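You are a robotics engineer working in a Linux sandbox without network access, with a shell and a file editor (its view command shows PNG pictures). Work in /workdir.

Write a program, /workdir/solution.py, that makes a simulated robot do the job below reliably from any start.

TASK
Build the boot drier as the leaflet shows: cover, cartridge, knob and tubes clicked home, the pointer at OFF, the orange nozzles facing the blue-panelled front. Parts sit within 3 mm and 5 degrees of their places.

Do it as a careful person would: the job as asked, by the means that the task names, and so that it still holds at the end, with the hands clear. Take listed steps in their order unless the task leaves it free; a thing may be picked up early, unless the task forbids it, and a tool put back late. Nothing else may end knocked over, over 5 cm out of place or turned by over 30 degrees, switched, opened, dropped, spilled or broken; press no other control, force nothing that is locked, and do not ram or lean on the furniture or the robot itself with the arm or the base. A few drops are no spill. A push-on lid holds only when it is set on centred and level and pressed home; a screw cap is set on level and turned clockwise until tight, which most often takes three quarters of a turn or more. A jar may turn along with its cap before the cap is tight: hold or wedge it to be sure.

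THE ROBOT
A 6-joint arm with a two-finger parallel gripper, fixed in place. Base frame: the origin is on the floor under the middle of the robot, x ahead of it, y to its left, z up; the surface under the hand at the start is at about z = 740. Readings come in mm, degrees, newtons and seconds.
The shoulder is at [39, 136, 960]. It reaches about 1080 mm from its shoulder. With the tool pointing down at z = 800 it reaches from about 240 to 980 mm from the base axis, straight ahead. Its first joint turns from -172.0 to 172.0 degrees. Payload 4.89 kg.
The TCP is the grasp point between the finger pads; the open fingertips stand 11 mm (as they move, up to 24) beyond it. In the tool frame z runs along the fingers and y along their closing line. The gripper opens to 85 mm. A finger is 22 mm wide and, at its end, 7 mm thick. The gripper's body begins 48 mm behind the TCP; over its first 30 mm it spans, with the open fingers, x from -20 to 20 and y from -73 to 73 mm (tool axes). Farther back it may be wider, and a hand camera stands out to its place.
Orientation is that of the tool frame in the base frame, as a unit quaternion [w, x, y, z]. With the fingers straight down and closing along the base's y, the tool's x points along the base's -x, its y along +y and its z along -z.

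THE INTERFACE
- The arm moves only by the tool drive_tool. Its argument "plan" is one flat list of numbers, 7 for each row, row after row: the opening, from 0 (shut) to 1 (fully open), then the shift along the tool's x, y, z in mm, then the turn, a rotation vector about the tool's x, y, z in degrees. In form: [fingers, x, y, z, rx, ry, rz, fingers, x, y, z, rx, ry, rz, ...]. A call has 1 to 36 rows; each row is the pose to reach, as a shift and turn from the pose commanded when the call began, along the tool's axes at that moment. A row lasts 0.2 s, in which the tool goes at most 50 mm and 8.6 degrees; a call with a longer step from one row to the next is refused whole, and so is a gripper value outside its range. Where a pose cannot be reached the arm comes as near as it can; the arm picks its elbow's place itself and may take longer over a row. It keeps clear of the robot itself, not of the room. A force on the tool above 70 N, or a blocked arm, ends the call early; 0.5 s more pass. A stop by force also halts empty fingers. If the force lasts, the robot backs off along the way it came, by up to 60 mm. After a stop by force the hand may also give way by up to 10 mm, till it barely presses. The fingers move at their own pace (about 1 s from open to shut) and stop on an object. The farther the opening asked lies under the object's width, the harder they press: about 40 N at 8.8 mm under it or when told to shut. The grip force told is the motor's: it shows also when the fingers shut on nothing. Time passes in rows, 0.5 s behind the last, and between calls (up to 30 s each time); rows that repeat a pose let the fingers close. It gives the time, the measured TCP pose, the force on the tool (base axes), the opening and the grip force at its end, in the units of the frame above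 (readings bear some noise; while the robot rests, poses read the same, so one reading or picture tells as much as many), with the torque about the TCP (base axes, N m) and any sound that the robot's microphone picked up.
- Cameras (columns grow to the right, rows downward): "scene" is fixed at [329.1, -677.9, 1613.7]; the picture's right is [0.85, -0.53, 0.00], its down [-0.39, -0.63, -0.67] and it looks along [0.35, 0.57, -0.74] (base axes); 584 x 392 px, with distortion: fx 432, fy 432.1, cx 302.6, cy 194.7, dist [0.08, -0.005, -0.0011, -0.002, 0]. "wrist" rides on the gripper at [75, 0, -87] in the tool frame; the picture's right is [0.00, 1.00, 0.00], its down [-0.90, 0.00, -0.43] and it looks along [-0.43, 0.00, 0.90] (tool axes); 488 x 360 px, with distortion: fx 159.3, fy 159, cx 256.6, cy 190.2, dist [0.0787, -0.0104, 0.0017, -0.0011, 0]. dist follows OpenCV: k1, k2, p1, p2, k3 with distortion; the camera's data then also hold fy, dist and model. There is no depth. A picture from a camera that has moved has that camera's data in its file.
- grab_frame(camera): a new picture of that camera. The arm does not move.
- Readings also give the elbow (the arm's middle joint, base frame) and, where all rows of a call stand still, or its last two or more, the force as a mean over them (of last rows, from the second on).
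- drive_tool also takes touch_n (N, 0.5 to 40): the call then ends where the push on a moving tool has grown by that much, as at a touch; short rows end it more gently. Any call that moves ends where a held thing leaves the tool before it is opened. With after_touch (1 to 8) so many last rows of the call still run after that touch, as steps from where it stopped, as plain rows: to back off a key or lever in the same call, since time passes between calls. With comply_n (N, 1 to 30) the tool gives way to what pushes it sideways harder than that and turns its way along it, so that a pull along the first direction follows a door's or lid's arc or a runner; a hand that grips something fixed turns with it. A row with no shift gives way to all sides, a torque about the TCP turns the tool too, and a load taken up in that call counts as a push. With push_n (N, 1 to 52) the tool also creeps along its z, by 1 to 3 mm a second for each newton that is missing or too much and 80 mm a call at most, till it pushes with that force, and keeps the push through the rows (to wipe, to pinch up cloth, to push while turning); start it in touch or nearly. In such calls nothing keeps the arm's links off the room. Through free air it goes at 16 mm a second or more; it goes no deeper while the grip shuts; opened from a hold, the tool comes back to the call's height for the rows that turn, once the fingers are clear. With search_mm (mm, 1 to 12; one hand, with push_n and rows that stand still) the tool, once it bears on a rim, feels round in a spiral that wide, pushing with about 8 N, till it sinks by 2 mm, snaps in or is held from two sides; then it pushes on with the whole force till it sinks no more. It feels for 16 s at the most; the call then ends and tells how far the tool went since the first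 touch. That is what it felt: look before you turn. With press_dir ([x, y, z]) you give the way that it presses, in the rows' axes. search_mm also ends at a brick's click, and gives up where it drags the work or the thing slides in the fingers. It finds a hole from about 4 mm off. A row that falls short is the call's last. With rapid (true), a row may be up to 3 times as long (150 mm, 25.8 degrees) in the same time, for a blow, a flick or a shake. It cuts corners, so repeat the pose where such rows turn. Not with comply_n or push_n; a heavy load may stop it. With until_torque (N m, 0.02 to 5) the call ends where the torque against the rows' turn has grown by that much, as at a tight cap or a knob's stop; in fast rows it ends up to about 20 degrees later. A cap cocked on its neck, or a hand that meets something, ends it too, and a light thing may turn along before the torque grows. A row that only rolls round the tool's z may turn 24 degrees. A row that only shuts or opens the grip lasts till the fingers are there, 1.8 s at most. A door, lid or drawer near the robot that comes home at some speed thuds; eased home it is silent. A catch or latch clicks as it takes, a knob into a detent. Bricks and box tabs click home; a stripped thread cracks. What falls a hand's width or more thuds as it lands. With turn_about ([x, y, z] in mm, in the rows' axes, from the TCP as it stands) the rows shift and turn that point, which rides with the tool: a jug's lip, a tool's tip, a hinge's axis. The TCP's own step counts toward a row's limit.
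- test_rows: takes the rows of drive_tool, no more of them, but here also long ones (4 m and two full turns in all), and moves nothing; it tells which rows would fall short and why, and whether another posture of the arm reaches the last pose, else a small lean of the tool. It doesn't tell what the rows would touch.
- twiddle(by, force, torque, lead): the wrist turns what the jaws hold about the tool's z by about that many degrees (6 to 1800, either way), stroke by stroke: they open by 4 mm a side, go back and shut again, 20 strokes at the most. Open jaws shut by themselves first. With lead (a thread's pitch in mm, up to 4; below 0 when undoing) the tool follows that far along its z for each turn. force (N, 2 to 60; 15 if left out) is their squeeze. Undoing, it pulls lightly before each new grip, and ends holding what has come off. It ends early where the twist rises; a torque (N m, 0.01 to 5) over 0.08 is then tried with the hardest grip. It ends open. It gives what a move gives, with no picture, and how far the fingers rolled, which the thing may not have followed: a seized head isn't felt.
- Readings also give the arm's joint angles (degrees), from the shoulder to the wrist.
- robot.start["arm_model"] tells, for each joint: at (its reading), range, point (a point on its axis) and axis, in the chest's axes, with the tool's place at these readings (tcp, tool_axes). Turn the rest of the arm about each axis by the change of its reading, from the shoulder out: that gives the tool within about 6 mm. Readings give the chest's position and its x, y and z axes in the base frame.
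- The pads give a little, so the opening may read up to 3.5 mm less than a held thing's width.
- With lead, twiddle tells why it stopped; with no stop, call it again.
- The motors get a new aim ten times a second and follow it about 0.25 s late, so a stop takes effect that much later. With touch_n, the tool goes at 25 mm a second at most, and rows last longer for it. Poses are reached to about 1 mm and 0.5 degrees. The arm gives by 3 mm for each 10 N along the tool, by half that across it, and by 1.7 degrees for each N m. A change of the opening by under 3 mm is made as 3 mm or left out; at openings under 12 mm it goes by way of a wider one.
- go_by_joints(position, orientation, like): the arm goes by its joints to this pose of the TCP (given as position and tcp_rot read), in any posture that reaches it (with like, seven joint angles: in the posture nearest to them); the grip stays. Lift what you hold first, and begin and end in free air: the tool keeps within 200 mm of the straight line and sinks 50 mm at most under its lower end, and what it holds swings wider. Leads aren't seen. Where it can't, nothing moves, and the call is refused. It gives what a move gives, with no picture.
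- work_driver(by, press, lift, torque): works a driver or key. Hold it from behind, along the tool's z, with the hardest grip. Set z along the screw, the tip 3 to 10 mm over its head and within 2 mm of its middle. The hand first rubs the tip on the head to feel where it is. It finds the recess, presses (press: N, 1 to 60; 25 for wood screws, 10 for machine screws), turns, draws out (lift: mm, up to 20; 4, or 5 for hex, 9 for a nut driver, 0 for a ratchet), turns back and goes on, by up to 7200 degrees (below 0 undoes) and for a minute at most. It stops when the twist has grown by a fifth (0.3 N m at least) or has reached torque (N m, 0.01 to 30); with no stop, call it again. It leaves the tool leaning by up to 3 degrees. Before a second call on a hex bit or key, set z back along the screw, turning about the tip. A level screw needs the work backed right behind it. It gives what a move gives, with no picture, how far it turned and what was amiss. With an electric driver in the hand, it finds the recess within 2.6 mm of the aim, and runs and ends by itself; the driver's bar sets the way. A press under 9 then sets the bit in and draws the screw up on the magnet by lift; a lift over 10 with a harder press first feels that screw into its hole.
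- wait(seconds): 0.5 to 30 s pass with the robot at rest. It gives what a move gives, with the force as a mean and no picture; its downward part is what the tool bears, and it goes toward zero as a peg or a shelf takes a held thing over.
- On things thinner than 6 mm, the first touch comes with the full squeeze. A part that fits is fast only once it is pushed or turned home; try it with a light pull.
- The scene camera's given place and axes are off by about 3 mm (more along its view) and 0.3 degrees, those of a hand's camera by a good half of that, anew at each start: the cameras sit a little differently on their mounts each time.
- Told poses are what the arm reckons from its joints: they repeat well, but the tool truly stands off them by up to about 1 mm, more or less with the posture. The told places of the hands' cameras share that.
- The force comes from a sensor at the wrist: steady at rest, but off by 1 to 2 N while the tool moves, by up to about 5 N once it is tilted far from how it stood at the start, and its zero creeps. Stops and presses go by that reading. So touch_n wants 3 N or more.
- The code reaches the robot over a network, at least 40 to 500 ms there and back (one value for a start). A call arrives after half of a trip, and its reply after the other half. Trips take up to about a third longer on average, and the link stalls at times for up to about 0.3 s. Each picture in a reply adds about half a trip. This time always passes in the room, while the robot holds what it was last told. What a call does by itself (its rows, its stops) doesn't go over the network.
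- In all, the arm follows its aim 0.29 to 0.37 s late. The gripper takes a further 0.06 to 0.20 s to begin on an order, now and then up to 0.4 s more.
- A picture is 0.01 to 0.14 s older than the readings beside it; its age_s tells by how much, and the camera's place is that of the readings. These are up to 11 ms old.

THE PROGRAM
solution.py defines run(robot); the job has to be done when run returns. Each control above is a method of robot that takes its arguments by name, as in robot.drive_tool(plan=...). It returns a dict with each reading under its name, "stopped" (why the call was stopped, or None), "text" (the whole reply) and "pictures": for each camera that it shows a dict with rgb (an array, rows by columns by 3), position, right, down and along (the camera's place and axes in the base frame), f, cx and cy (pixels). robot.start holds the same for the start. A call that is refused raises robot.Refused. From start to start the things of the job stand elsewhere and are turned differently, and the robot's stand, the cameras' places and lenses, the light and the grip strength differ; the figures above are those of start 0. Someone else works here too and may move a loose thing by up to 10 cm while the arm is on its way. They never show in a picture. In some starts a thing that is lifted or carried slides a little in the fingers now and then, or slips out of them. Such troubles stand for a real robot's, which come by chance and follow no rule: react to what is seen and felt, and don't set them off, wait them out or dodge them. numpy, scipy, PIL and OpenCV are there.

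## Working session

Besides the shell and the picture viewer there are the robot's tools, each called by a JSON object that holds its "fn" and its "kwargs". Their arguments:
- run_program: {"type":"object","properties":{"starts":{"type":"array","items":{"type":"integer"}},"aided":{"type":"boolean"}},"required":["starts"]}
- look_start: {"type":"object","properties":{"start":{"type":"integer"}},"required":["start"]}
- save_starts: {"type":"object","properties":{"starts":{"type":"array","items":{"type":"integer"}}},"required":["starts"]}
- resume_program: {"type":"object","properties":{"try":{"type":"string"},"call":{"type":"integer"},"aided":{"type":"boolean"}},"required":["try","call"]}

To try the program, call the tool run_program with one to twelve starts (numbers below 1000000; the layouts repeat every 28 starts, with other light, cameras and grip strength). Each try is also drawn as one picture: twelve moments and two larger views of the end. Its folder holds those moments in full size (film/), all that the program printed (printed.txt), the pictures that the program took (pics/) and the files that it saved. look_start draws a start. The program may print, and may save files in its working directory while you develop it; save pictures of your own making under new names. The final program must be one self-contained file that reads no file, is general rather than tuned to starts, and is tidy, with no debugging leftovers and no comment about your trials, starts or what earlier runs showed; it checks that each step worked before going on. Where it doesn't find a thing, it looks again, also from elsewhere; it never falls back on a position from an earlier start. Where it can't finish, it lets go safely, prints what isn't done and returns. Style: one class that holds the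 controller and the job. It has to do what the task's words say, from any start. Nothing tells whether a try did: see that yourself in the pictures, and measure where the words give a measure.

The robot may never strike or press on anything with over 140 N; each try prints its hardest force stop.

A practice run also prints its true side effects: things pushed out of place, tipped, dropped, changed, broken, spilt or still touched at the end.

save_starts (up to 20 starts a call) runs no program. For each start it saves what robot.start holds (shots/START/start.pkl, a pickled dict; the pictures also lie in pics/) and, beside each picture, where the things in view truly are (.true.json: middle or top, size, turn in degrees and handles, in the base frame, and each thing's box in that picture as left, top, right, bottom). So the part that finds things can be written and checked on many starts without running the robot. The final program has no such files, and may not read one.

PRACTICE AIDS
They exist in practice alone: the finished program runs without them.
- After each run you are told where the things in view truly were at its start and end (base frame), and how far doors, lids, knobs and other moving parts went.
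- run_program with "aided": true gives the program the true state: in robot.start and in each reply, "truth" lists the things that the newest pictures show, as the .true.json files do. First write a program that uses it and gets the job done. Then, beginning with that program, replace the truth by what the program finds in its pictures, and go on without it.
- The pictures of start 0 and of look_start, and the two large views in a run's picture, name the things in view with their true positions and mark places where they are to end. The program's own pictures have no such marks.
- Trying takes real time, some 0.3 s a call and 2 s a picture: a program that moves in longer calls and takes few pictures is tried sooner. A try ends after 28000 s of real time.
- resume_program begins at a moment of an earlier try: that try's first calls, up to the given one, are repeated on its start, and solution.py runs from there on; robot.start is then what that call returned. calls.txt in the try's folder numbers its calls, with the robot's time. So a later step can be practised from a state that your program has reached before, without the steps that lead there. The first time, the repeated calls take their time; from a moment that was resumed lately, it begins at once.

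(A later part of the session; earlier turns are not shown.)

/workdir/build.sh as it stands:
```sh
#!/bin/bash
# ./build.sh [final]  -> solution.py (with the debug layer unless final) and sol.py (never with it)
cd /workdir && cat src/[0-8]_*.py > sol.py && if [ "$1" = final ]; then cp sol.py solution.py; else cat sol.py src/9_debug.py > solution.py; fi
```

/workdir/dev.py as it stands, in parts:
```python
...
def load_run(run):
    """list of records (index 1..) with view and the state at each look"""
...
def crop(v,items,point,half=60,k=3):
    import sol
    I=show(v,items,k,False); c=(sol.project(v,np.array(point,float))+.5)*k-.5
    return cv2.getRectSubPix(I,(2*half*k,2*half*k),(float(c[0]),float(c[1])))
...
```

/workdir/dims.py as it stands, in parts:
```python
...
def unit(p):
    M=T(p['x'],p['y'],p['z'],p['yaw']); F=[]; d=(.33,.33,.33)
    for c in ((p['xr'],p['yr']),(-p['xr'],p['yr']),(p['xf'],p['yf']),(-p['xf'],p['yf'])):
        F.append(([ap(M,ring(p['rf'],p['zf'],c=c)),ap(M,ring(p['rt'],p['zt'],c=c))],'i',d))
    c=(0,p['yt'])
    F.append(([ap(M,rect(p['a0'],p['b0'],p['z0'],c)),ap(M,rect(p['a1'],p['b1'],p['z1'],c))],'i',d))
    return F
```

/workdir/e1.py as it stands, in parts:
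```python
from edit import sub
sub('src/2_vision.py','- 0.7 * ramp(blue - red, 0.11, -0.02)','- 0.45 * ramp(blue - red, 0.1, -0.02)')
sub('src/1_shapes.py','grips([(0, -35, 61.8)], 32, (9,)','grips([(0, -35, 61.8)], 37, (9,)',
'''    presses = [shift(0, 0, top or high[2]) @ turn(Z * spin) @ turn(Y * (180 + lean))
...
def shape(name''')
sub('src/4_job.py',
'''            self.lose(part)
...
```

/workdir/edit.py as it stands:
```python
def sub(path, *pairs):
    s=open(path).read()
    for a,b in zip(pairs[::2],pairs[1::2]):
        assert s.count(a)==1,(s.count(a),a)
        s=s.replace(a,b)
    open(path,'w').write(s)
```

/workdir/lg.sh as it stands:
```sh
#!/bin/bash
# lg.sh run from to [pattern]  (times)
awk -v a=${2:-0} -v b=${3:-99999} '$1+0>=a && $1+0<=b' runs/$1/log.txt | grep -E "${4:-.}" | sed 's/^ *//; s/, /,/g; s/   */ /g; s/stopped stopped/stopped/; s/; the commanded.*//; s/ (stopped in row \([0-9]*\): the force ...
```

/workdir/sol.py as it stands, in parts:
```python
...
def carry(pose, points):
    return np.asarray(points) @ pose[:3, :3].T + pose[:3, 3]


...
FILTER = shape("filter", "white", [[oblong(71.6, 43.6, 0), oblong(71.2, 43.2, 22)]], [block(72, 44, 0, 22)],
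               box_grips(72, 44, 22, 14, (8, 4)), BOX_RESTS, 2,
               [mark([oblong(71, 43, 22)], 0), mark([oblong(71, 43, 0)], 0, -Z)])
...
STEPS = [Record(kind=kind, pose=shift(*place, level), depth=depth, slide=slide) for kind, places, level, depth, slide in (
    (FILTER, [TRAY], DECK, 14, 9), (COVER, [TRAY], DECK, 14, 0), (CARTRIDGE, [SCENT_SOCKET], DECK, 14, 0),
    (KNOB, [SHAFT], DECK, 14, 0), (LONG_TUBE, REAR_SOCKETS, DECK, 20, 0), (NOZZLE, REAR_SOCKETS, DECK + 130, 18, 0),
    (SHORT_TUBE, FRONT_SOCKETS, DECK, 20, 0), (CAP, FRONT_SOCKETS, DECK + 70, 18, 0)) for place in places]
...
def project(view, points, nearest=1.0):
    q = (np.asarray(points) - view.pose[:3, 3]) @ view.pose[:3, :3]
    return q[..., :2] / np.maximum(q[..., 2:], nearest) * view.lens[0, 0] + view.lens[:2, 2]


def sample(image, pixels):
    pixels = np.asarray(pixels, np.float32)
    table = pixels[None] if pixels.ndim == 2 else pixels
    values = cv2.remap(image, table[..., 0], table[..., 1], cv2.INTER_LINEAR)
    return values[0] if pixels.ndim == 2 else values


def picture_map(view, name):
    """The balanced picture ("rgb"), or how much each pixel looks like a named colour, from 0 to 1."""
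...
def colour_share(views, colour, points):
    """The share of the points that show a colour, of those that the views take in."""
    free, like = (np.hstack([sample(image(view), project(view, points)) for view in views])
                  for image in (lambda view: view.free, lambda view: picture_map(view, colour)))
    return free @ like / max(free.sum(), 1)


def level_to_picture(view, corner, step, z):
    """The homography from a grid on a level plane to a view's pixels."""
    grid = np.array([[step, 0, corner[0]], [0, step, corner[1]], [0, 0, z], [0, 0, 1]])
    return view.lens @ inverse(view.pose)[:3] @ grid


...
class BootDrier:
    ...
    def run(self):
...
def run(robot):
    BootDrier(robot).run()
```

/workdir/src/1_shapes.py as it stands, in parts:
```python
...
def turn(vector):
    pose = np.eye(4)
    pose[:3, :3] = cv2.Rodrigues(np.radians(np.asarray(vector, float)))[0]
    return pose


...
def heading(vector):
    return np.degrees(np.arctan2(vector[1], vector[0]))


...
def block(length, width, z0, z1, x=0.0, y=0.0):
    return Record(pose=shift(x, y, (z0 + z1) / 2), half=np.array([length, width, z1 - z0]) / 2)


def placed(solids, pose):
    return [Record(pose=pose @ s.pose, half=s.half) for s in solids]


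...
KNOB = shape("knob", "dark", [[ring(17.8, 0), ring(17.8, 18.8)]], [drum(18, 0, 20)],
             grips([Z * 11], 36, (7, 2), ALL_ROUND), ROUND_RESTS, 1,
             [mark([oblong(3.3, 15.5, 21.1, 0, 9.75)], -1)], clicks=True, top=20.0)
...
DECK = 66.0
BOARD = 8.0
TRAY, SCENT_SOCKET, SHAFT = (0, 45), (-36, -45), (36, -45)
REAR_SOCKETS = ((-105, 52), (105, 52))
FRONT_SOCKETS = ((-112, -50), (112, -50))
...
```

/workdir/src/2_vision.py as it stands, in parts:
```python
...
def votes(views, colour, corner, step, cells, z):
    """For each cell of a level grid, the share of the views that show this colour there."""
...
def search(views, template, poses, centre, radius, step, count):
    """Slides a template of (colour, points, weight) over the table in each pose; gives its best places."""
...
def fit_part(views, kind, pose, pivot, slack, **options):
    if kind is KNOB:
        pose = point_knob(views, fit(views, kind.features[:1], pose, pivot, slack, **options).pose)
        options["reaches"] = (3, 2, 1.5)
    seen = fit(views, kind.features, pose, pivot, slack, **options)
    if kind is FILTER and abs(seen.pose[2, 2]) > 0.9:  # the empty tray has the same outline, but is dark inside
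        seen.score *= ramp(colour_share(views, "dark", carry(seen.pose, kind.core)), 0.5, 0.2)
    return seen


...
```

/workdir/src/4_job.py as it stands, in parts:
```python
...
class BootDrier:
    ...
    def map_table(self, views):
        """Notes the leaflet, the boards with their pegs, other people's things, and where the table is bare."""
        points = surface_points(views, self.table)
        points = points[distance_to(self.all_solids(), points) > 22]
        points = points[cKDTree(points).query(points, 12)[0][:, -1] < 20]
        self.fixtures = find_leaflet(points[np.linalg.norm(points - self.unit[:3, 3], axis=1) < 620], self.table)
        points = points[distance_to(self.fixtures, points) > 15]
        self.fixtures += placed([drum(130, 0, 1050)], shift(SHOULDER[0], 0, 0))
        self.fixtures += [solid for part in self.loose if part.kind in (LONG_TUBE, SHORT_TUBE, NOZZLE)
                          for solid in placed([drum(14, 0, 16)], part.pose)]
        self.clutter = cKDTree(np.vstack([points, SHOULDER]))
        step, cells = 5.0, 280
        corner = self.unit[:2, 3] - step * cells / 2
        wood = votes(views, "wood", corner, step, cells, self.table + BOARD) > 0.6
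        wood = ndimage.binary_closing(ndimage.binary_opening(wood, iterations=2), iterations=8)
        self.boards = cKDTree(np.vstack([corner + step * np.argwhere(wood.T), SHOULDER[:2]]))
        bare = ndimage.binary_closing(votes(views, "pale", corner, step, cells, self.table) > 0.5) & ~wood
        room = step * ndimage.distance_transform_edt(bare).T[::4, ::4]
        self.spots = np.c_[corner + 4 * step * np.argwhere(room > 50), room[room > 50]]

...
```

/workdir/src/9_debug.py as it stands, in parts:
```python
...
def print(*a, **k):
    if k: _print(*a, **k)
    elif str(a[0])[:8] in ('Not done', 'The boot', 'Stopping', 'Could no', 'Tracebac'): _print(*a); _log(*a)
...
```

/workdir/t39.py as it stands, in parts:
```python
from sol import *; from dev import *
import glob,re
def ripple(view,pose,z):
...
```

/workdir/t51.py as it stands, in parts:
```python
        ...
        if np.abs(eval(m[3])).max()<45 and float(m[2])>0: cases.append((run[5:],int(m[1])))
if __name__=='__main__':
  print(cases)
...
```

View /workdir/runs/030_start66/film.png

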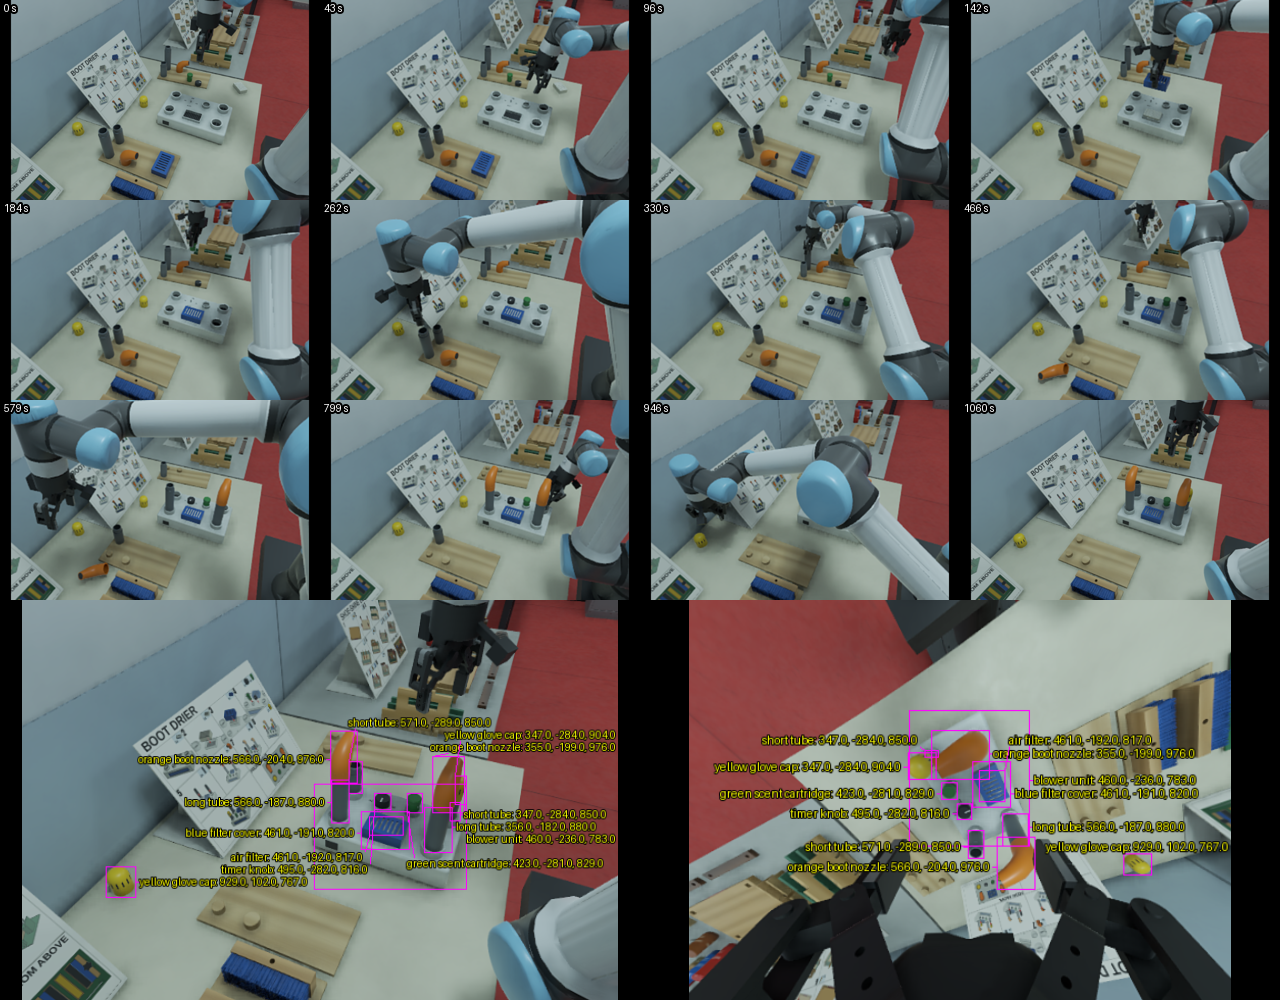

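View /workdir/tmp/a.png

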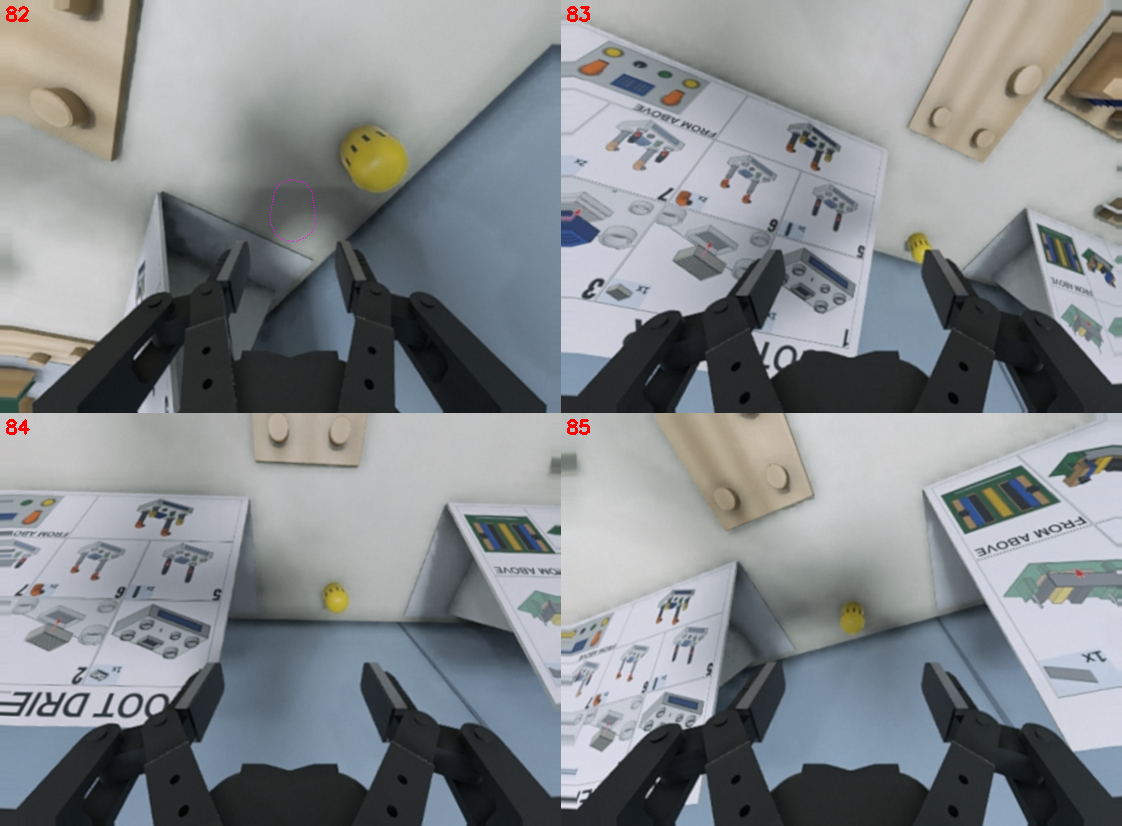

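```bash
cd /workdir; cat dev.py; cat > t53.py <<'E'
from sol import *; from dev import *
import sys
def top(run,idx,step=5.,corner=(0,-1000),cells=(260,400),z=740):
    g=load_run(run); tot=np.zeros((cells[1],cells[0],3),np.float32); cnt=np.zeros((cells[1],cells[0]),np.float32)
    for i in idx:
        v=g(i).view; h=level_to_picture(v,corner,step,z); fl=cv2.INTER_LINEAR|cv2.WARP_INVERSE_MAP
        ahead=h[2,0]*np.arange(cells[0])+h[2,1]*np.arange(cells[1])[:,None]+h[2,2]>20
        f=cv2.warpPerspective(v.free,h,cells,flags=fl)*ahead
        tot+=f[...,None]*cv2.warpPerspective(picture_map(v,'rgb'),h,cells,flags=fl); cnt+=f
    I=np.clip(tot/np.maximum(cnt,.01)[...,None]*180,0,255).astype(np.uint8)[...,::-1].copy()
    for x in range(800,1300,100): cv2.line(I,(int(x/step),0),(int(x/step),8),(0,0,255),1)
    cv2.putText(I,run[-7:],(2,15),0,.5,(0,0,255),1)
    return I
if __name__=='__main__':
    out=[top('030_start%d'%s,range(1,9)) for s in range(62,74)]
    cv2.imwrite('tmp/b.png',np.vstack([np.hstack(out[:6]),np.hstack(out[6:])]))
E
python t53.py
```

```text
import glob, json, pickle, numpy as np, cv2
def truth(n):
    T={}
    for c in ['scene','wrist']:
        for t in json.load(open(f'/workdir/shots/{n%28}/pics/000_{c}.true.json'))['things']:
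            T[(t['name'],tuple(t['centre']))]=t
    return list(T.values())
NAMES={'blower unit':'unit','orange boot nozzle':'nozzle','yellow glove cap':'cap','air filter':'filter','long tube':'long tube','short tube':'short tube','blue filter cover':'cover','green scent cartridge':'cartridge','timer knob':'knob'}
def pic(f):
    d=json.load(open(f[:-4]+'.json')); d['rgb']=cv2.imread(f)[...,::-1].copy(); return d
def pics(run,cam='wrist'):
    return [pic(f) for f in sorted(glob.glob(f'/workdir/runs/{run}/pics/*_{cam}.png'))]
def tool_of(p):
    import sol
    CAM=np.eye(4); CAM[:3,:3]=np.array([[0,1,0],[-0.9024,0,-0.4309],[-0.4309,0,0.9024]]).T; CAM[:3,3]=75,0,-87
    return sol.make_view(p,np.ones(3)).told@np.linalg.inv(CAM)
def views_of(P,white=None,opening=85,mount=np.eye(4)):
    import sol
    white=sol.neutral_colour([p['rgb']+2. for p in P]) if white is None else white
    return [sol.make_view(p,white,mount,tool_of(p),opening) for p in P]
def show(v,items=(),k=1,mask=True):
    import sol
    I=np.clip(sol.picture_map(v,'rgb')[...,::-1]*190,0,255).astype(np.uint8)
    if mask: I[...,2]=np.where(v.free>0,I[...,2],np.minimum(I[...,2].astype(int)+60,255))
    I=cv2.resize(I,None,fx=k,fy=k,interpolation=cv2.INTER_CUBIC)
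    for feats,pose in items:
        for f in feats:
            pts,_=sol.contour(v,f,pose)
            for u in (sol.project(v,sol.carry(pose,pts))+.5)*k-.5: cv2.circle(I,tuple(np.round(u).clip(-1e4,1e4).astype(int)),0 if k<3 else 1,(255,0,255),-1)
    return I
def load_run(run):
    """list of records (index 1..) with view and the state at each look"""
    import sol
    L=pickle.load(open(f'/workdir/runs/{run}/pics.pkl','rb')); F=sorted(glob.glob(f'/workdir/runs/{run}/pics/*_wrist.png'))
    K={k.name:k for k in (sol.FILTER,sol.COVER,sol.CARTRIDGE,sol.KNOB,sol.CAP,sol.LONG_TUBE,sol.SHORT_TUBE,sol.NOZZLE)}
    white=L[-1]['white']; mount=L[-1]['mount']
    def get(i):
        d=sol.Record(**L[i-1]); d.view=sol.make_view(pic(F[i]),white,mount,d.tool,np.clip(d.width,0,85))
        d.loose=[sol.Record(kind=K[n],pose=p,views=[]) for n,p in d.loose]
        if d.held: d.held=sol.Record(kind=K[d.held[0]],in_hand=d.held[1])
        d.things=[(p.kind.features,p.pose) for p in d.loose]+([(d.held.kind.features,d.tool@d.held.in_hand)] if d.held else [])
        if d.unit is not None: d.things.append((sol.unit_features(sol.STEPS[:d.done]),d.unit))
        return d
    return get
def crop(v,items,point,half=60,k=3):
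    import sol
    I=show(v,items,k,False); c=(sol.project(v,np.array(point,float))+.5)*k-.5
    return cv2.getRectSubPix(I,(2*half*k,2*half*k),(float(c[0]),float(c[1])))
def true_of(d,name):
    return [t for t in d.truth if NAMES.get(t['name'])==name]
```

View /workdir/tmp/b.png

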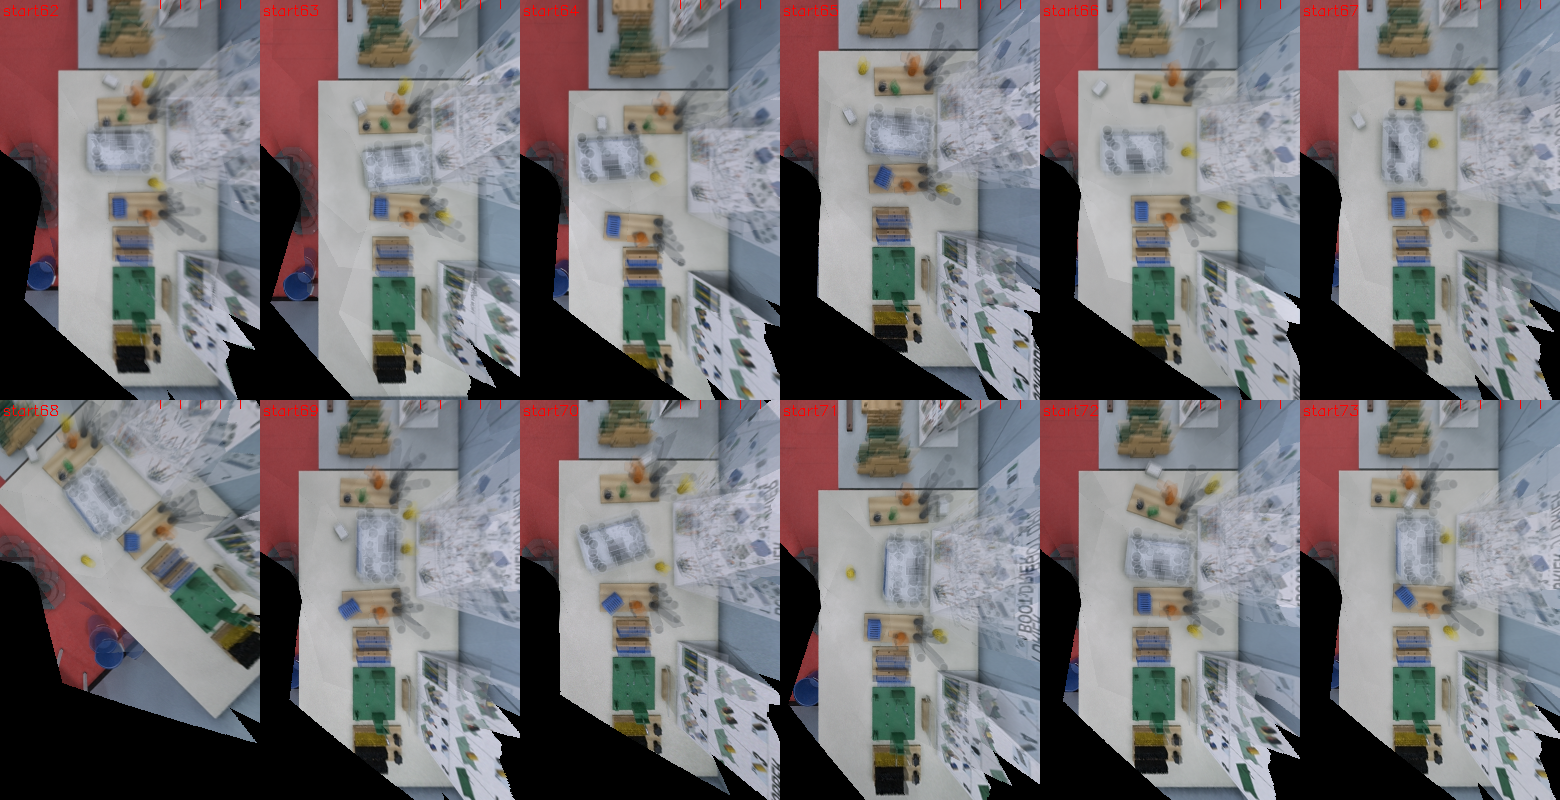

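```bash
cd /workdir; ./lg.sh 030_start71 234 330 'seat|push|trace|STEP'; for s in 69 73; do echo == $s; grep -B5 -A3 "passed its limit" runs/030_start$s/log.txt | cut -c1-170; done; python - <<'E'
from sol import *; from dev import *
g=load_run('030_start71'); out=[]
for i in (14,21,22,12):
    d=g(i); P=d.unit@STEPS[0].pose
    if i==12: P=[p for p in d.loose if p.kind is FILTER][0].pose
    c=carry(P,FILTER.middle)
    out.append(crop(d.view,[(FILTER.features,P)],c,60,3))
    print(i,colour_share([d.view],'dark',carry(P,FILTER.core)), np.log(sample(picture_map(d.view,'rgb'),project(d.view,carry(P,FILTER.core))).mean(0)))
cv2.imwrite('tmp/a.png',np.hstack(out))
E
```

```text
234.7 c101 seat p32 [0.39] aside 1.2 above -0.0 tilt 1.8 twist -0.5 err [-151.9,269.1,67.6] yaw 2.4 tilt 1.8/0
234.7 c101 TROUBLE the filter does not stand in its seat
234.7 c101 STEP 0 filter 3
263.3 c121 trace p40 from [649.0,-143.0,819.0] [([650.0,-144.0,809.0],'err [-151.0,268.4,58.2] yaw 2.8 tilt 0.6/0')]
278.8 c124 seat p41 [0.49] aside 1.4 above -0.2 tilt 1.4 twist -0.6 err [-152.0,269.0,67.1] yaw 2.3 tilt 1.4/0
288.9 c129 push 15 ['comply_n'] z 830.0 [0.1,0.3,0.4] w 0.0
292.6 c132 seat p42 [0.4] aside 0.7 above -0.0 tilt 0.7 twist -7.9 err [-151.2,269.3,67.5] yaw -5.0 tilt 0.7/0
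292.6 c132 STEP 1 cover 0
== 69
 208.8 c83   push 28 ['comply_n'] aside 0.5 above 4.3 tilt 1.4 twist 0.0 lean 1 [0.5, -2.9, 5.8] w 31.6
 213.3 c86   unit p20 [0.81] moved [-0.0, -0.2, -0.0] 0.01 err [0.5, 0.1, 0.4] yaw -0.1 tilt 0.0/0
 213.3 c86   seat p20 [0.77, 0.77] aside 1.0 above 3.4 tilt 0.6 twist 0.0  err [1.0, 0.2, -1.2] yaw -18.6 tilt 0.7/3
 219.6 c89   lower z 894.0 -> z 881.1 [-0.6, 0.8, 0.3]
 221.3 c90    heard snap
 221.3 c90    stopped stopped in row 5: the force on the tool passed its limit at 95 N (the readings are from af
 222.8 c91   push 52 ['comply_n'] z 876.2 [0.3, 0.2, -0.2] w 0.0
 226.5 c94   unit p21 [0.81] moved [-0.3, -0.1, -0.0] -0.03 err [0.2, 0.0, 0.4] yaw -0.1 tilt 0.0/0
 226.5 c94   seat p21 [0.89] aside 0.0 above 0.0 tilt 0.0 twist 0.0 CLICKED err [0.7, 0.3, 0.4] yaw -20.1 tilt 0.1/0
== 73
 200.4 c82   push 28 ['comply_n'] aside 0.3 above 3.8 tilt 0.1 twist 0.0 lean 0 [1.3, -1.2, 2.6] w 31.6
 204.0 c85   unit p20 [0.84] moved [0.4, 0.3, 0.1] 0.06 err [0.1, -0.5, 0.8] yaw 0.1 tilt 0.0/0
 204.0 c85   seat p20 [0.89, 0.89] aside 0.3 above 2.1 tilt 0.2 twist 0.0  err [0.4, -1.6, -2.1] yaw -21.1 tilt 0.2/3
 210.8 c88   lower z 892.5 -> z 881.6 [-0.4, -0.4, 1.3]
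 212.4 c89    heard snap
 212.4 c89    stopped stopped in row 6: the force on the tool passed its limit at 96 N (the readings are from af
 213.8 c90   push 52 ['comply_n'] z 876.2 [-0.2, -0.1, 0.0] w 0.0
 217.8 c93   unit p21 [0.83] moved [-0.1, 0.1, -0.3] 0.01 err [-0.1, -0.4, 0.5] yaw 0.1 tilt 0.0/0
 217.8 c93   seat p21 [0.87] aside 0.2 above -0.0 tilt 0.1 twist 0.0 CLICKED err [0.7, -0.3, 0.5] yaw -21.3 tilt 0.1/0
14 0.97685844 [-1.3310543 -1.2126994 -1.1032925]
21 0.99942136 [-1.594944 -1.490515 -1.367157]
22 0.9989328 [-1.6900818 -1.5806308 -1.4582341]
12 0.00049816875 [-0.23058568 -0.17780687 -0.13340573]
```

View /workdir/tmp/a.png

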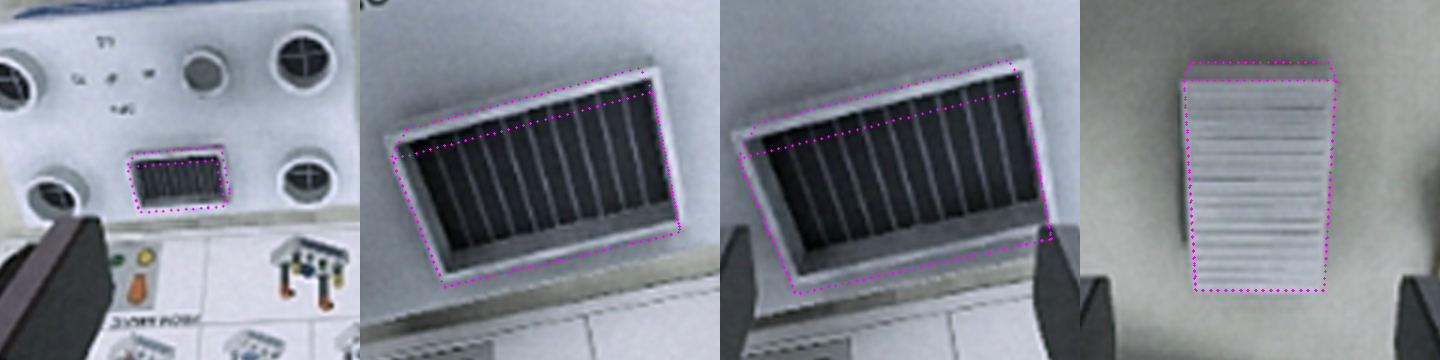

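```bash
cd /workdir; grep -h -B1 "passed its limit" runs/0{16,18,22,27,30}_*/log.txt | grep -A1 "heard snap" | grep -o "limit at [0-9]*" | sort -k3 -n | awk '{printf $3" "}'; echo; python - <<'E'
from edit import sub
sub('src/2_vision.py',
"    if kind is FILTER and abs(seen.pose[2, 2]) > 0.9:  # the empty tray has the same outline, but is dark inside\n",
"    if kind.name == \"filter\" and abs(seen.pose[2, 2]) > 0.9:  # the empty tray has the same outline, but is dark\n",
"""    if kind is KNOB:
        pose = point_knob""", """    if kind.name == "knob":
        pose = point_knob""")
open('src/2_vision.py','a').write('''

def find_wall(bare, table):
    """The wall behind the table, from places where the table is bare: their straightest border is its front edge."""
    borders = []
    for yaw in range(-70, 71):
        counts, ends = np.histogram(bare @ turn(Z * yaw)[:2, 0], np.arange(0, 600, 2))
        rises = np.convolve(counts, np.repeat([1, -1], 10), "valid")
        borders.append((rises.max(), yaw, ends[rises.argmax() + 10]))
    _, yaw, front = max(borders)
    return placed([block(400, 4000, table - 100, table + 1500, front + TABLE_DEPTH + 200)], turn(Z * yaw))
''')
sub('src/1_shapes.py', "BOARD = 8.0\n", "BOARD = 8.0\nTABLE_DEPTH = 800.0\n")
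sub('src/4_job.py',
"""        room = step * ndimage.distance_transform_edt(bare).T[::4, ::4]
""",
"""        self.fixtures += find_wall(corner + step * np.argwhere(bare.T), self.table)
        room = step * ndimage.distance_transform_edt(bare).T[::4, ::4]
""")
E
./build.sh; cat > t54.py <<'E'
from t53 import *
import glob
out=[]
runs=sys.argv[1:]
for run in runs:
    g=load_run(run); d=g(12); views=[g(i).view for i in range(1,9)]; table=d.unit[2,3]
    step,cells=5.,280; corner=d.unit[:2,3]-step*cells/2
    wood = votes(views, "wood", corner, step, cells, table + BOARD) > 0.6
    wood = ndimage.binary_closing(ndimage.binary_opening(wood, iterations=2), iterations=8)
    bare = ndimage.binary_closing(votes(views, "pale", corner, step, cells, table) > 0.5) & ~wood
    w=find_wall(corner+step*np.argwhere(bare.T),table)[0]
    print(run[-7:],round(heading(w.pose[:,0])),round(np.hypot(*w.pose[:2,3])-200),end='; ')
    I=top(run,range(1,9))
    a,b=[(carry(w.pose,(-200,y,0))[:2]-(0,-1000))/5 for y in (-1500,1500)]
    cv2.line(I,tuple(map(int,a)),tuple(map(int,b)),(0,255,0),1); out.append(cv2.resize(I,None,fx=.7,fy=.7,interpolation=cv2.INTER_AREA))
while len(out)%8: out.append(out[0]*0)
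cv2.imwrite('tmp/b.png',np.vstack([np.hstack(out[i:i+8]) for i in range(0,len(out),8)]))
E
python t54.py $(cd runs; ls -d 030_* 027_* 022_* 029_start5[3-9] 029_start6[01]) 2>&1 | tail -3
```

```text
70 70 70 70 70 70 70 70 95 96 
    g=load_run(run); d=g(12); views=[g(i).view for i in range(1,9)]; table=d.unit[2,3]
                                                                           ~~~~~~^^^^^
TypeError: 'NoneType' object is not subscriptable
```

```bash
cd /workdir; sed -i 's/d=g(12);/d=g(11);/' t54.py; python t54.py $(cd runs; ls -d 030_* 027_* 022_start2[89] 022_start3[0-8] 022_start40 029_start5[3-9] 029_start6[01]) 2>&1 | tail -3
```

```text
    g=load_run(run); d=g(11); views=[g(i).view for i in range(1,9)]; table=d.unit[2,3]
                                                                           ~~~~~~^^^^^
TypeError: 'NoneType' object is not subscriptable
```

View /workdir/tmp/b.png

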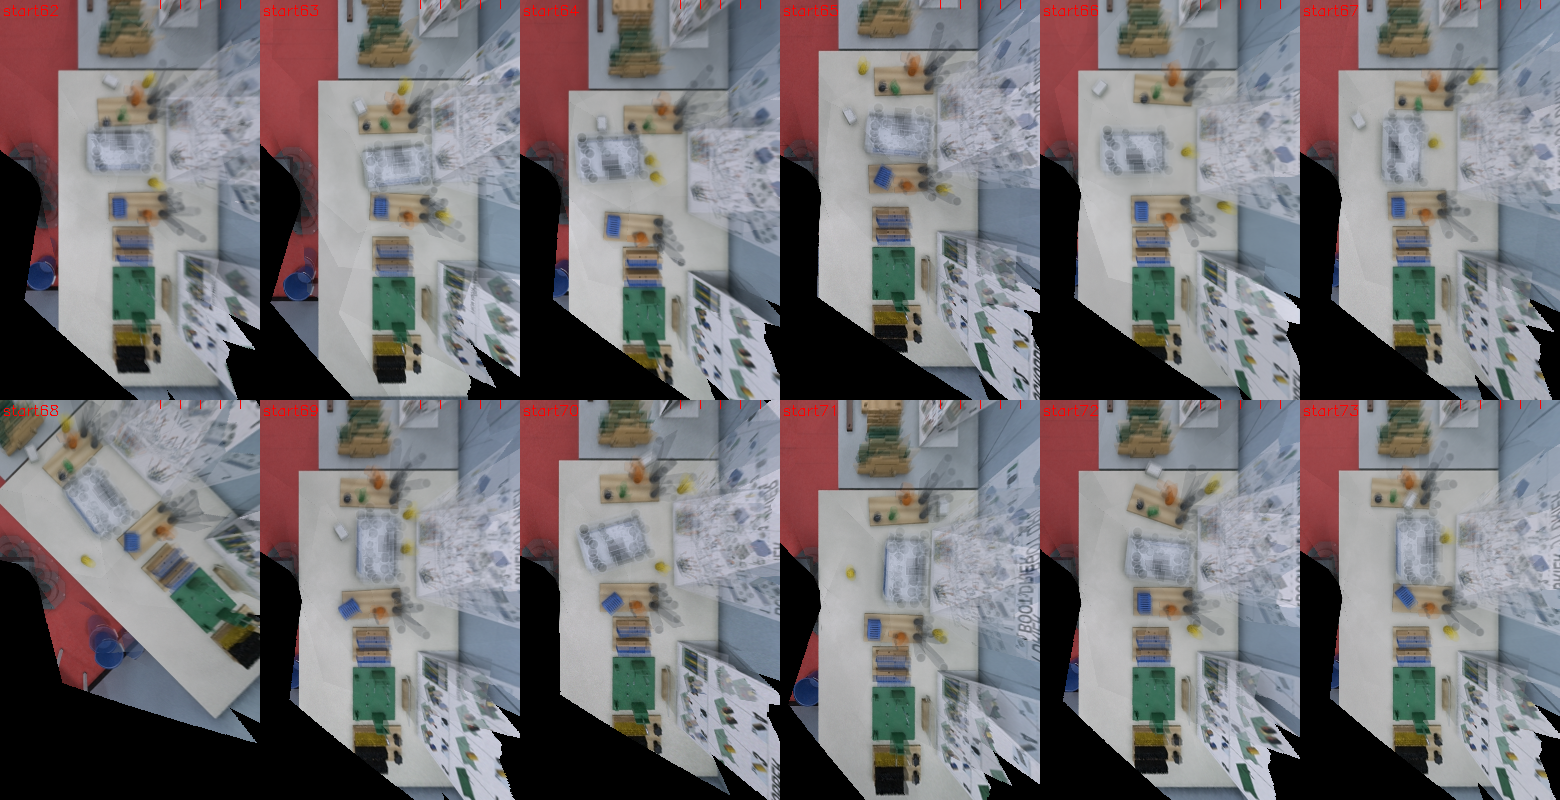

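```bash
cd /workdir; grep -H "stock p" runs/0{16,18,22,27,28,29,30}_*/log.txt | awk '{k=$1; if(!(k in s)){s[k]=1; print $1,$2,$4,$5}}' | grep -v " p11" ; python - <<'E'
import re
s=open('/workdir/t54.py').read()
s=s.replace("d=g(11); views=[g(i).view for i in range(1,9)]","n=int(re.search(r'stock p(\\d+)',open(f'runs/{run}/log.txt').read())[1]); d=g(n+1); R=range(n-10,n-2); views=[g(i).view for i in R]").replace("top(run,range(1,9))","top(run,R)").replace("import glob","import glob,re")
open('/workdir/t54.py','w').write(s)
E
python t54.py $(cd runs; ls -d 030_* 027_* 022_start2[89] 022_start3[0-8] 022_start40 029_start5[3-9] 029_start6[01]) 2>&1 | tail -3
```

```text
runs/016_start11/log.txt:1025.3 c353 p64 [('cap',
runs/016_start11/log.txt:1095.5 c374 p68 [('cap',
runs/016_start11/log.txt:1147.9 c393 p72 [('cap',
runs/016_start11/log.txt:1209.4 c412 p76 [('cap',
runs/016_start11/log.txt:1269.3 c430 p80 [('cap',
runs/016_start16/log.txt:1041.5 c400 p78 [('cap',
runs/016_start16/log.txt:1090.0 c419 p82 [('cap',
runs/016_start16/log.txt:1138.2 c438 p86 [('cap',
runs/016_start16/log.txt:1188.0 c457 p90 [('cap',
runs/018_start14/log.txt:1053.8 c418 p91 [('nozzle',
runs/018_start14/log.txt:1116.0 c442 p97 [('nozzle',
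runs/018_start14/log.txt:1178.1 c466 p103 [('nozzle',
runs/018_start14/log.txt:1239.7 c490 p109 [('nozzle',
runs/018_start14/log.txt:1362.8 c538 p121 [('nozzle',
runs/018_start14/log.txt:1424.9 c562 p127 [('nozzle',
runs/018_start14/log.txt:1487.0 c586 p133 []
runs/018_start14/log.txt:1513.3 c604 p141 [('nozzle',
runs/018_start17/log.txt:1142.7 c432 p82 [('cap',
runs/018_start25/log.txt:1019.4 c409 p83 [('nozzle',
runs/018_start25/log.txt:1106.2 c443 p90 [('nozzle',
runs/018_start25/log.txt:1195.0 c477 p97 [('nozzle',
runs/018_start25/log.txt:1277.8 c510 p104 [('nozzle',
runs/018_start25/log.txt:1486.8 c591 p123 [('nozzle',
runs/018_start25/log.txt:1549.7 c615 p129 [('nozzle',
runs/018_start26/log.txt:1036.0 c415 p94 [('nozzle',
runs/018_start26/log.txt:1095.5 c439 p100 [('nozzle',
runs/018_start26/log.txt:1156.5 c463 p106 [('nozzle',
runs/022_start35/log.txt:1116.6 c422 p82 [('nozzle',
runs/022_start35/log.txt:1211.5 c458 p89 []
runs/022_start35/log.txt:1238.8 c476 p97 []
runs/022_start35/log.txt:1267.9 c487 p100 []
runs/022_start36/log.txt:1012.3 c453 p108 []
runs/022_start36/log.txt:1103.0 c496 p122 [('cap',
runs/022_start36/log.txt:1146.3 c516 p128 []
runs/022_start36/log.txt:1173.8 c534 p136 []
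runs/022_start36/log.txt:1198.6 c544 p139 []
runs/022_start36/log.txt:1224.6 c562 p147 []
runs/022_start36/log.txt:1259.4 c575 p150 []
runs/022_start36/log.txt:1289.2 c593 p158 []
runs/022_start36/log.txt:1319.3 c604 p161 []
runs/022_start36/log.txt:1345.5 c622 p169 []
runs/022_start36/log.txt:1375.0 c633 p172 []
runs/022_start36/log.txt:1402.4 c651 p180 []
runs/022_start36/log.txt:1439.6 c663 p183 []
runs/022_start36/log.txt:1469.4 c682 p191 []
runs/022_start36/log.txt:1498.5 c692 p194 []
runs/022_start36/log.txt:1524.2 c710 p202 []
runs/022_start36/log.txt:1562.5 c722 p205 []
runs/022_start36/log.txt:1589.1 c739 p213 []
runs/022_start36/log.txt:1621.0 c750 p216 [('cap',
runs/022_start36/log.txt:1667.7 c771 p222 []
runs/022_start36/log.txt:1697.5 c790 p230 []
runs/022_start36/log.txt:1729.5 c801 p233 []
runs/022_start36/log.txt:1756.0 c819 p241 []
runs/022_start36/log.txt:1790.4 c830 p244 []
runs/022_start36/log.txt:1817.6 c848 p252 []
runs/022_start36/log.txt:1849.1 c859 p255 []
runs/022_start37/log.txt:1024.8 c418 p84 []
runs/022_start37/log.txt:1052.9 c437 p92 []
runs/022_start37/log.txt:1084.7 c448 p95 []
runs/022_start37/log.txt:1110.4 c466 p103 [('short
runs/022_start37/log.txt:1182.7 c490 p109 [('short
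runs/022_start37/log.txt:1316.3 c538 p121 [('short
runs/022_start37/log.txt:1383.4 c562 p127 [('short
runs/022_start37/log.txt:1449.2 c586 p133 [('short
runs/022_start37/log.txt:1516.2 c610 p139 [('short
runs/022_start37/log.txt:1583.4 c634 p145 [('short
runs/022_start37/log.txt:1651.1 c658 p151 [('short
runs/022_start37/log.txt:1717.9 c682 p157 [('short
runs/022_start37/log.txt:1783.5 c706 p163 [('short
runs/022_start37/log.txt:1850.9 c730 p169 []
runs/022_start37/log.txt:1877.8 c748 p177 []
runs/022_start37/log.txt:1914.0 c760 p180 [('short
runs/022_start37/log.txt:1979.9 c783 p186 [('short
runs/022_start37/log.txt:2046.4 c807 p192 [('short
runs/022_start40/log.txt:1050.2 c435 p81 [('cap',
runs/022_start40/log.txt:1169.6 c476 p89 [('cap',
runs/022_start40/log.txt:1294.1 c519 p98 [('cap',
runs/022_start40/log.txt:1377.0 c548 p105 [('cap',
runs/022_start40/log.txt:1641.2 c641 p126 [('cap',
runs/022_start40/log.txt:1724.8 c670 p133 [('cap',
runs/027_start42/log.txt:1084.0 c375 p69 [('short
runs/027_start42/log.txt:1208.4 c408 p76 [('short
runs/027_start42/log.txt:1328.3 c441 p83 [('short
runs/027_start42/log.txt:1586.6 c519 p97 [('cap',
runs/027_start42/log.txt:1707.5 c556 p104 [('cap',
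runs/027_start43/log.txt:1053.1 c377 p75 [('short
runs/027_start43/log.txt:1148.0 c406 p82 [('short
runs/027_start43/log.txt:1233.0 c433 p89 [('short
runs/027_start43/log.txt:1516.6 c529 p106 [('short
runs/027_start44/log.txt:1035.1 c394 p79 [('nozzle',
runs/027_start44/log.txt:1239.1 c459 p92 []
runs/027_start44/log.txt:1269.0 c478 p100 []
runs/027_start44/log.txt:1298.3 c489 p103 []
runs/027_start44/log.txt:1325.4 c503 p107 []
runs/027_start44/log.txt:1521.4 c584 p132 []
runs/027_start44/log.txt:1559.3 c595 p135 []
runs/027_start44/log.txt:1590.9 c614 p143 []
runs/027_start44/log.txt:1636.3 c626 p146 []
runs/027_start44/log.txt:1672.2 c647 p154 []
runs/027_start44/log.txt:1717.7 c658 p157 []
runs/027_start44/log.txt:1748.6 c677 p165 []
runs/027_start44/log.txt:1790.8 c689 p168 []
runs/027_start44/log.txt:1822.9 c708 p176 []
runs/027_start44/log.txt:1870.9 c720 p179 []
runs/027_start44/log.txt:1900.3 c738 p187 []
runs/027_start44/log.txt:1938.8 c749 p190 []
runs/027_start44/log.txt:1968.1 c767 p198 []
runs/027_start44/log.txt:2005.5 c777 p201 []
runs/027_start44/log.txt:2037.6 c795 p209 []
runs/027_start44/log.txt:2081.4 c807 p212 []
runs/027_start44/log.txt:2111.9 c826 p220 []
runs/027_start44/log.txt:2142.8 c836 p223 []
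runs/027_start44/log.txt:2175.8 c855 p231 []
runs/027_start44/log.txt:2222.0 c867 p234 []
runs/027_start44/log.txt:2257.3 c886 p242 []
runs/027_start44/log.txt:2301.0 c897 p245 []
runs/027_start44/log.txt:2332.7 c916 p253 []
runs/027_start44/log.txt:2375.5 c928 p256 []
runs/027_start44/log.txt:2408.0 c947 p264 []
runs/027_start44/log.txt:2448.1 c959 p267 []
runs/027_start44/log.txt:2478.9 c978 p275 []
runs/027_start44/log.txt:2520.6 c989 p278 []
runs/027_start44/log.txt:2549.9 c1007 p286 []
runs/027_start44/log.txt:2590.3 c1019 p289 []
runs/027_start44/log.txt:2620.5 c1037 p297 []
runs/027_start44/log.txt:2659.2 c1048 p300 []
runs/027_start49/log.txt:1010.1 c401 p96 []
runs/027_start49/log.txt:1057.6 c412 p99 [('nozzle',
runs/027_start49/log.txt:1128.7 c436 p105 []
runs/027_start49/log.txt:1241.5 c487 p124 []
runs/027_start49/log.txt:1282.6 c498 p127 [('nozzle',
runs/027_start49/log.txt:1708.6 c636 p151 []
runs/027_start49/log.txt:1738.2 c654 p159 [('cap',
runs/030_start68/log.txt: 67.4 stock p19
start28 0 1088; start29 -45 1140; start30 0 990; start31 0 1090; start32 0 990; start33 0 986; start34 0 1088; start35 0 1090; start36 0 1036; start37 0 990; start38 0 992; start40 -45 1142; start41 0 990; start42 -1 1000; start43 0 986; start44 0 992; start45 0 990; start46 0 992; start47 0 1090; start48 0 1042; start49 0 992; start50 45 1140; start51 -2 1004; start52 0 992; start53 0 1038; start54 0 990; start55 0 992; start56 0 1088; start57 -45 1140; start58 0 992; start59 0 1088; start60 0 990; start61 0 988; start62 0 1090; start63 0 1088; start64 0 1040; start65 0 990; start66 0 990; start67 0 990; start68 -45 1142; start69 0 992; start70 -1 996; start71 0 992; start72 0 992; start73 0 992; 
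```

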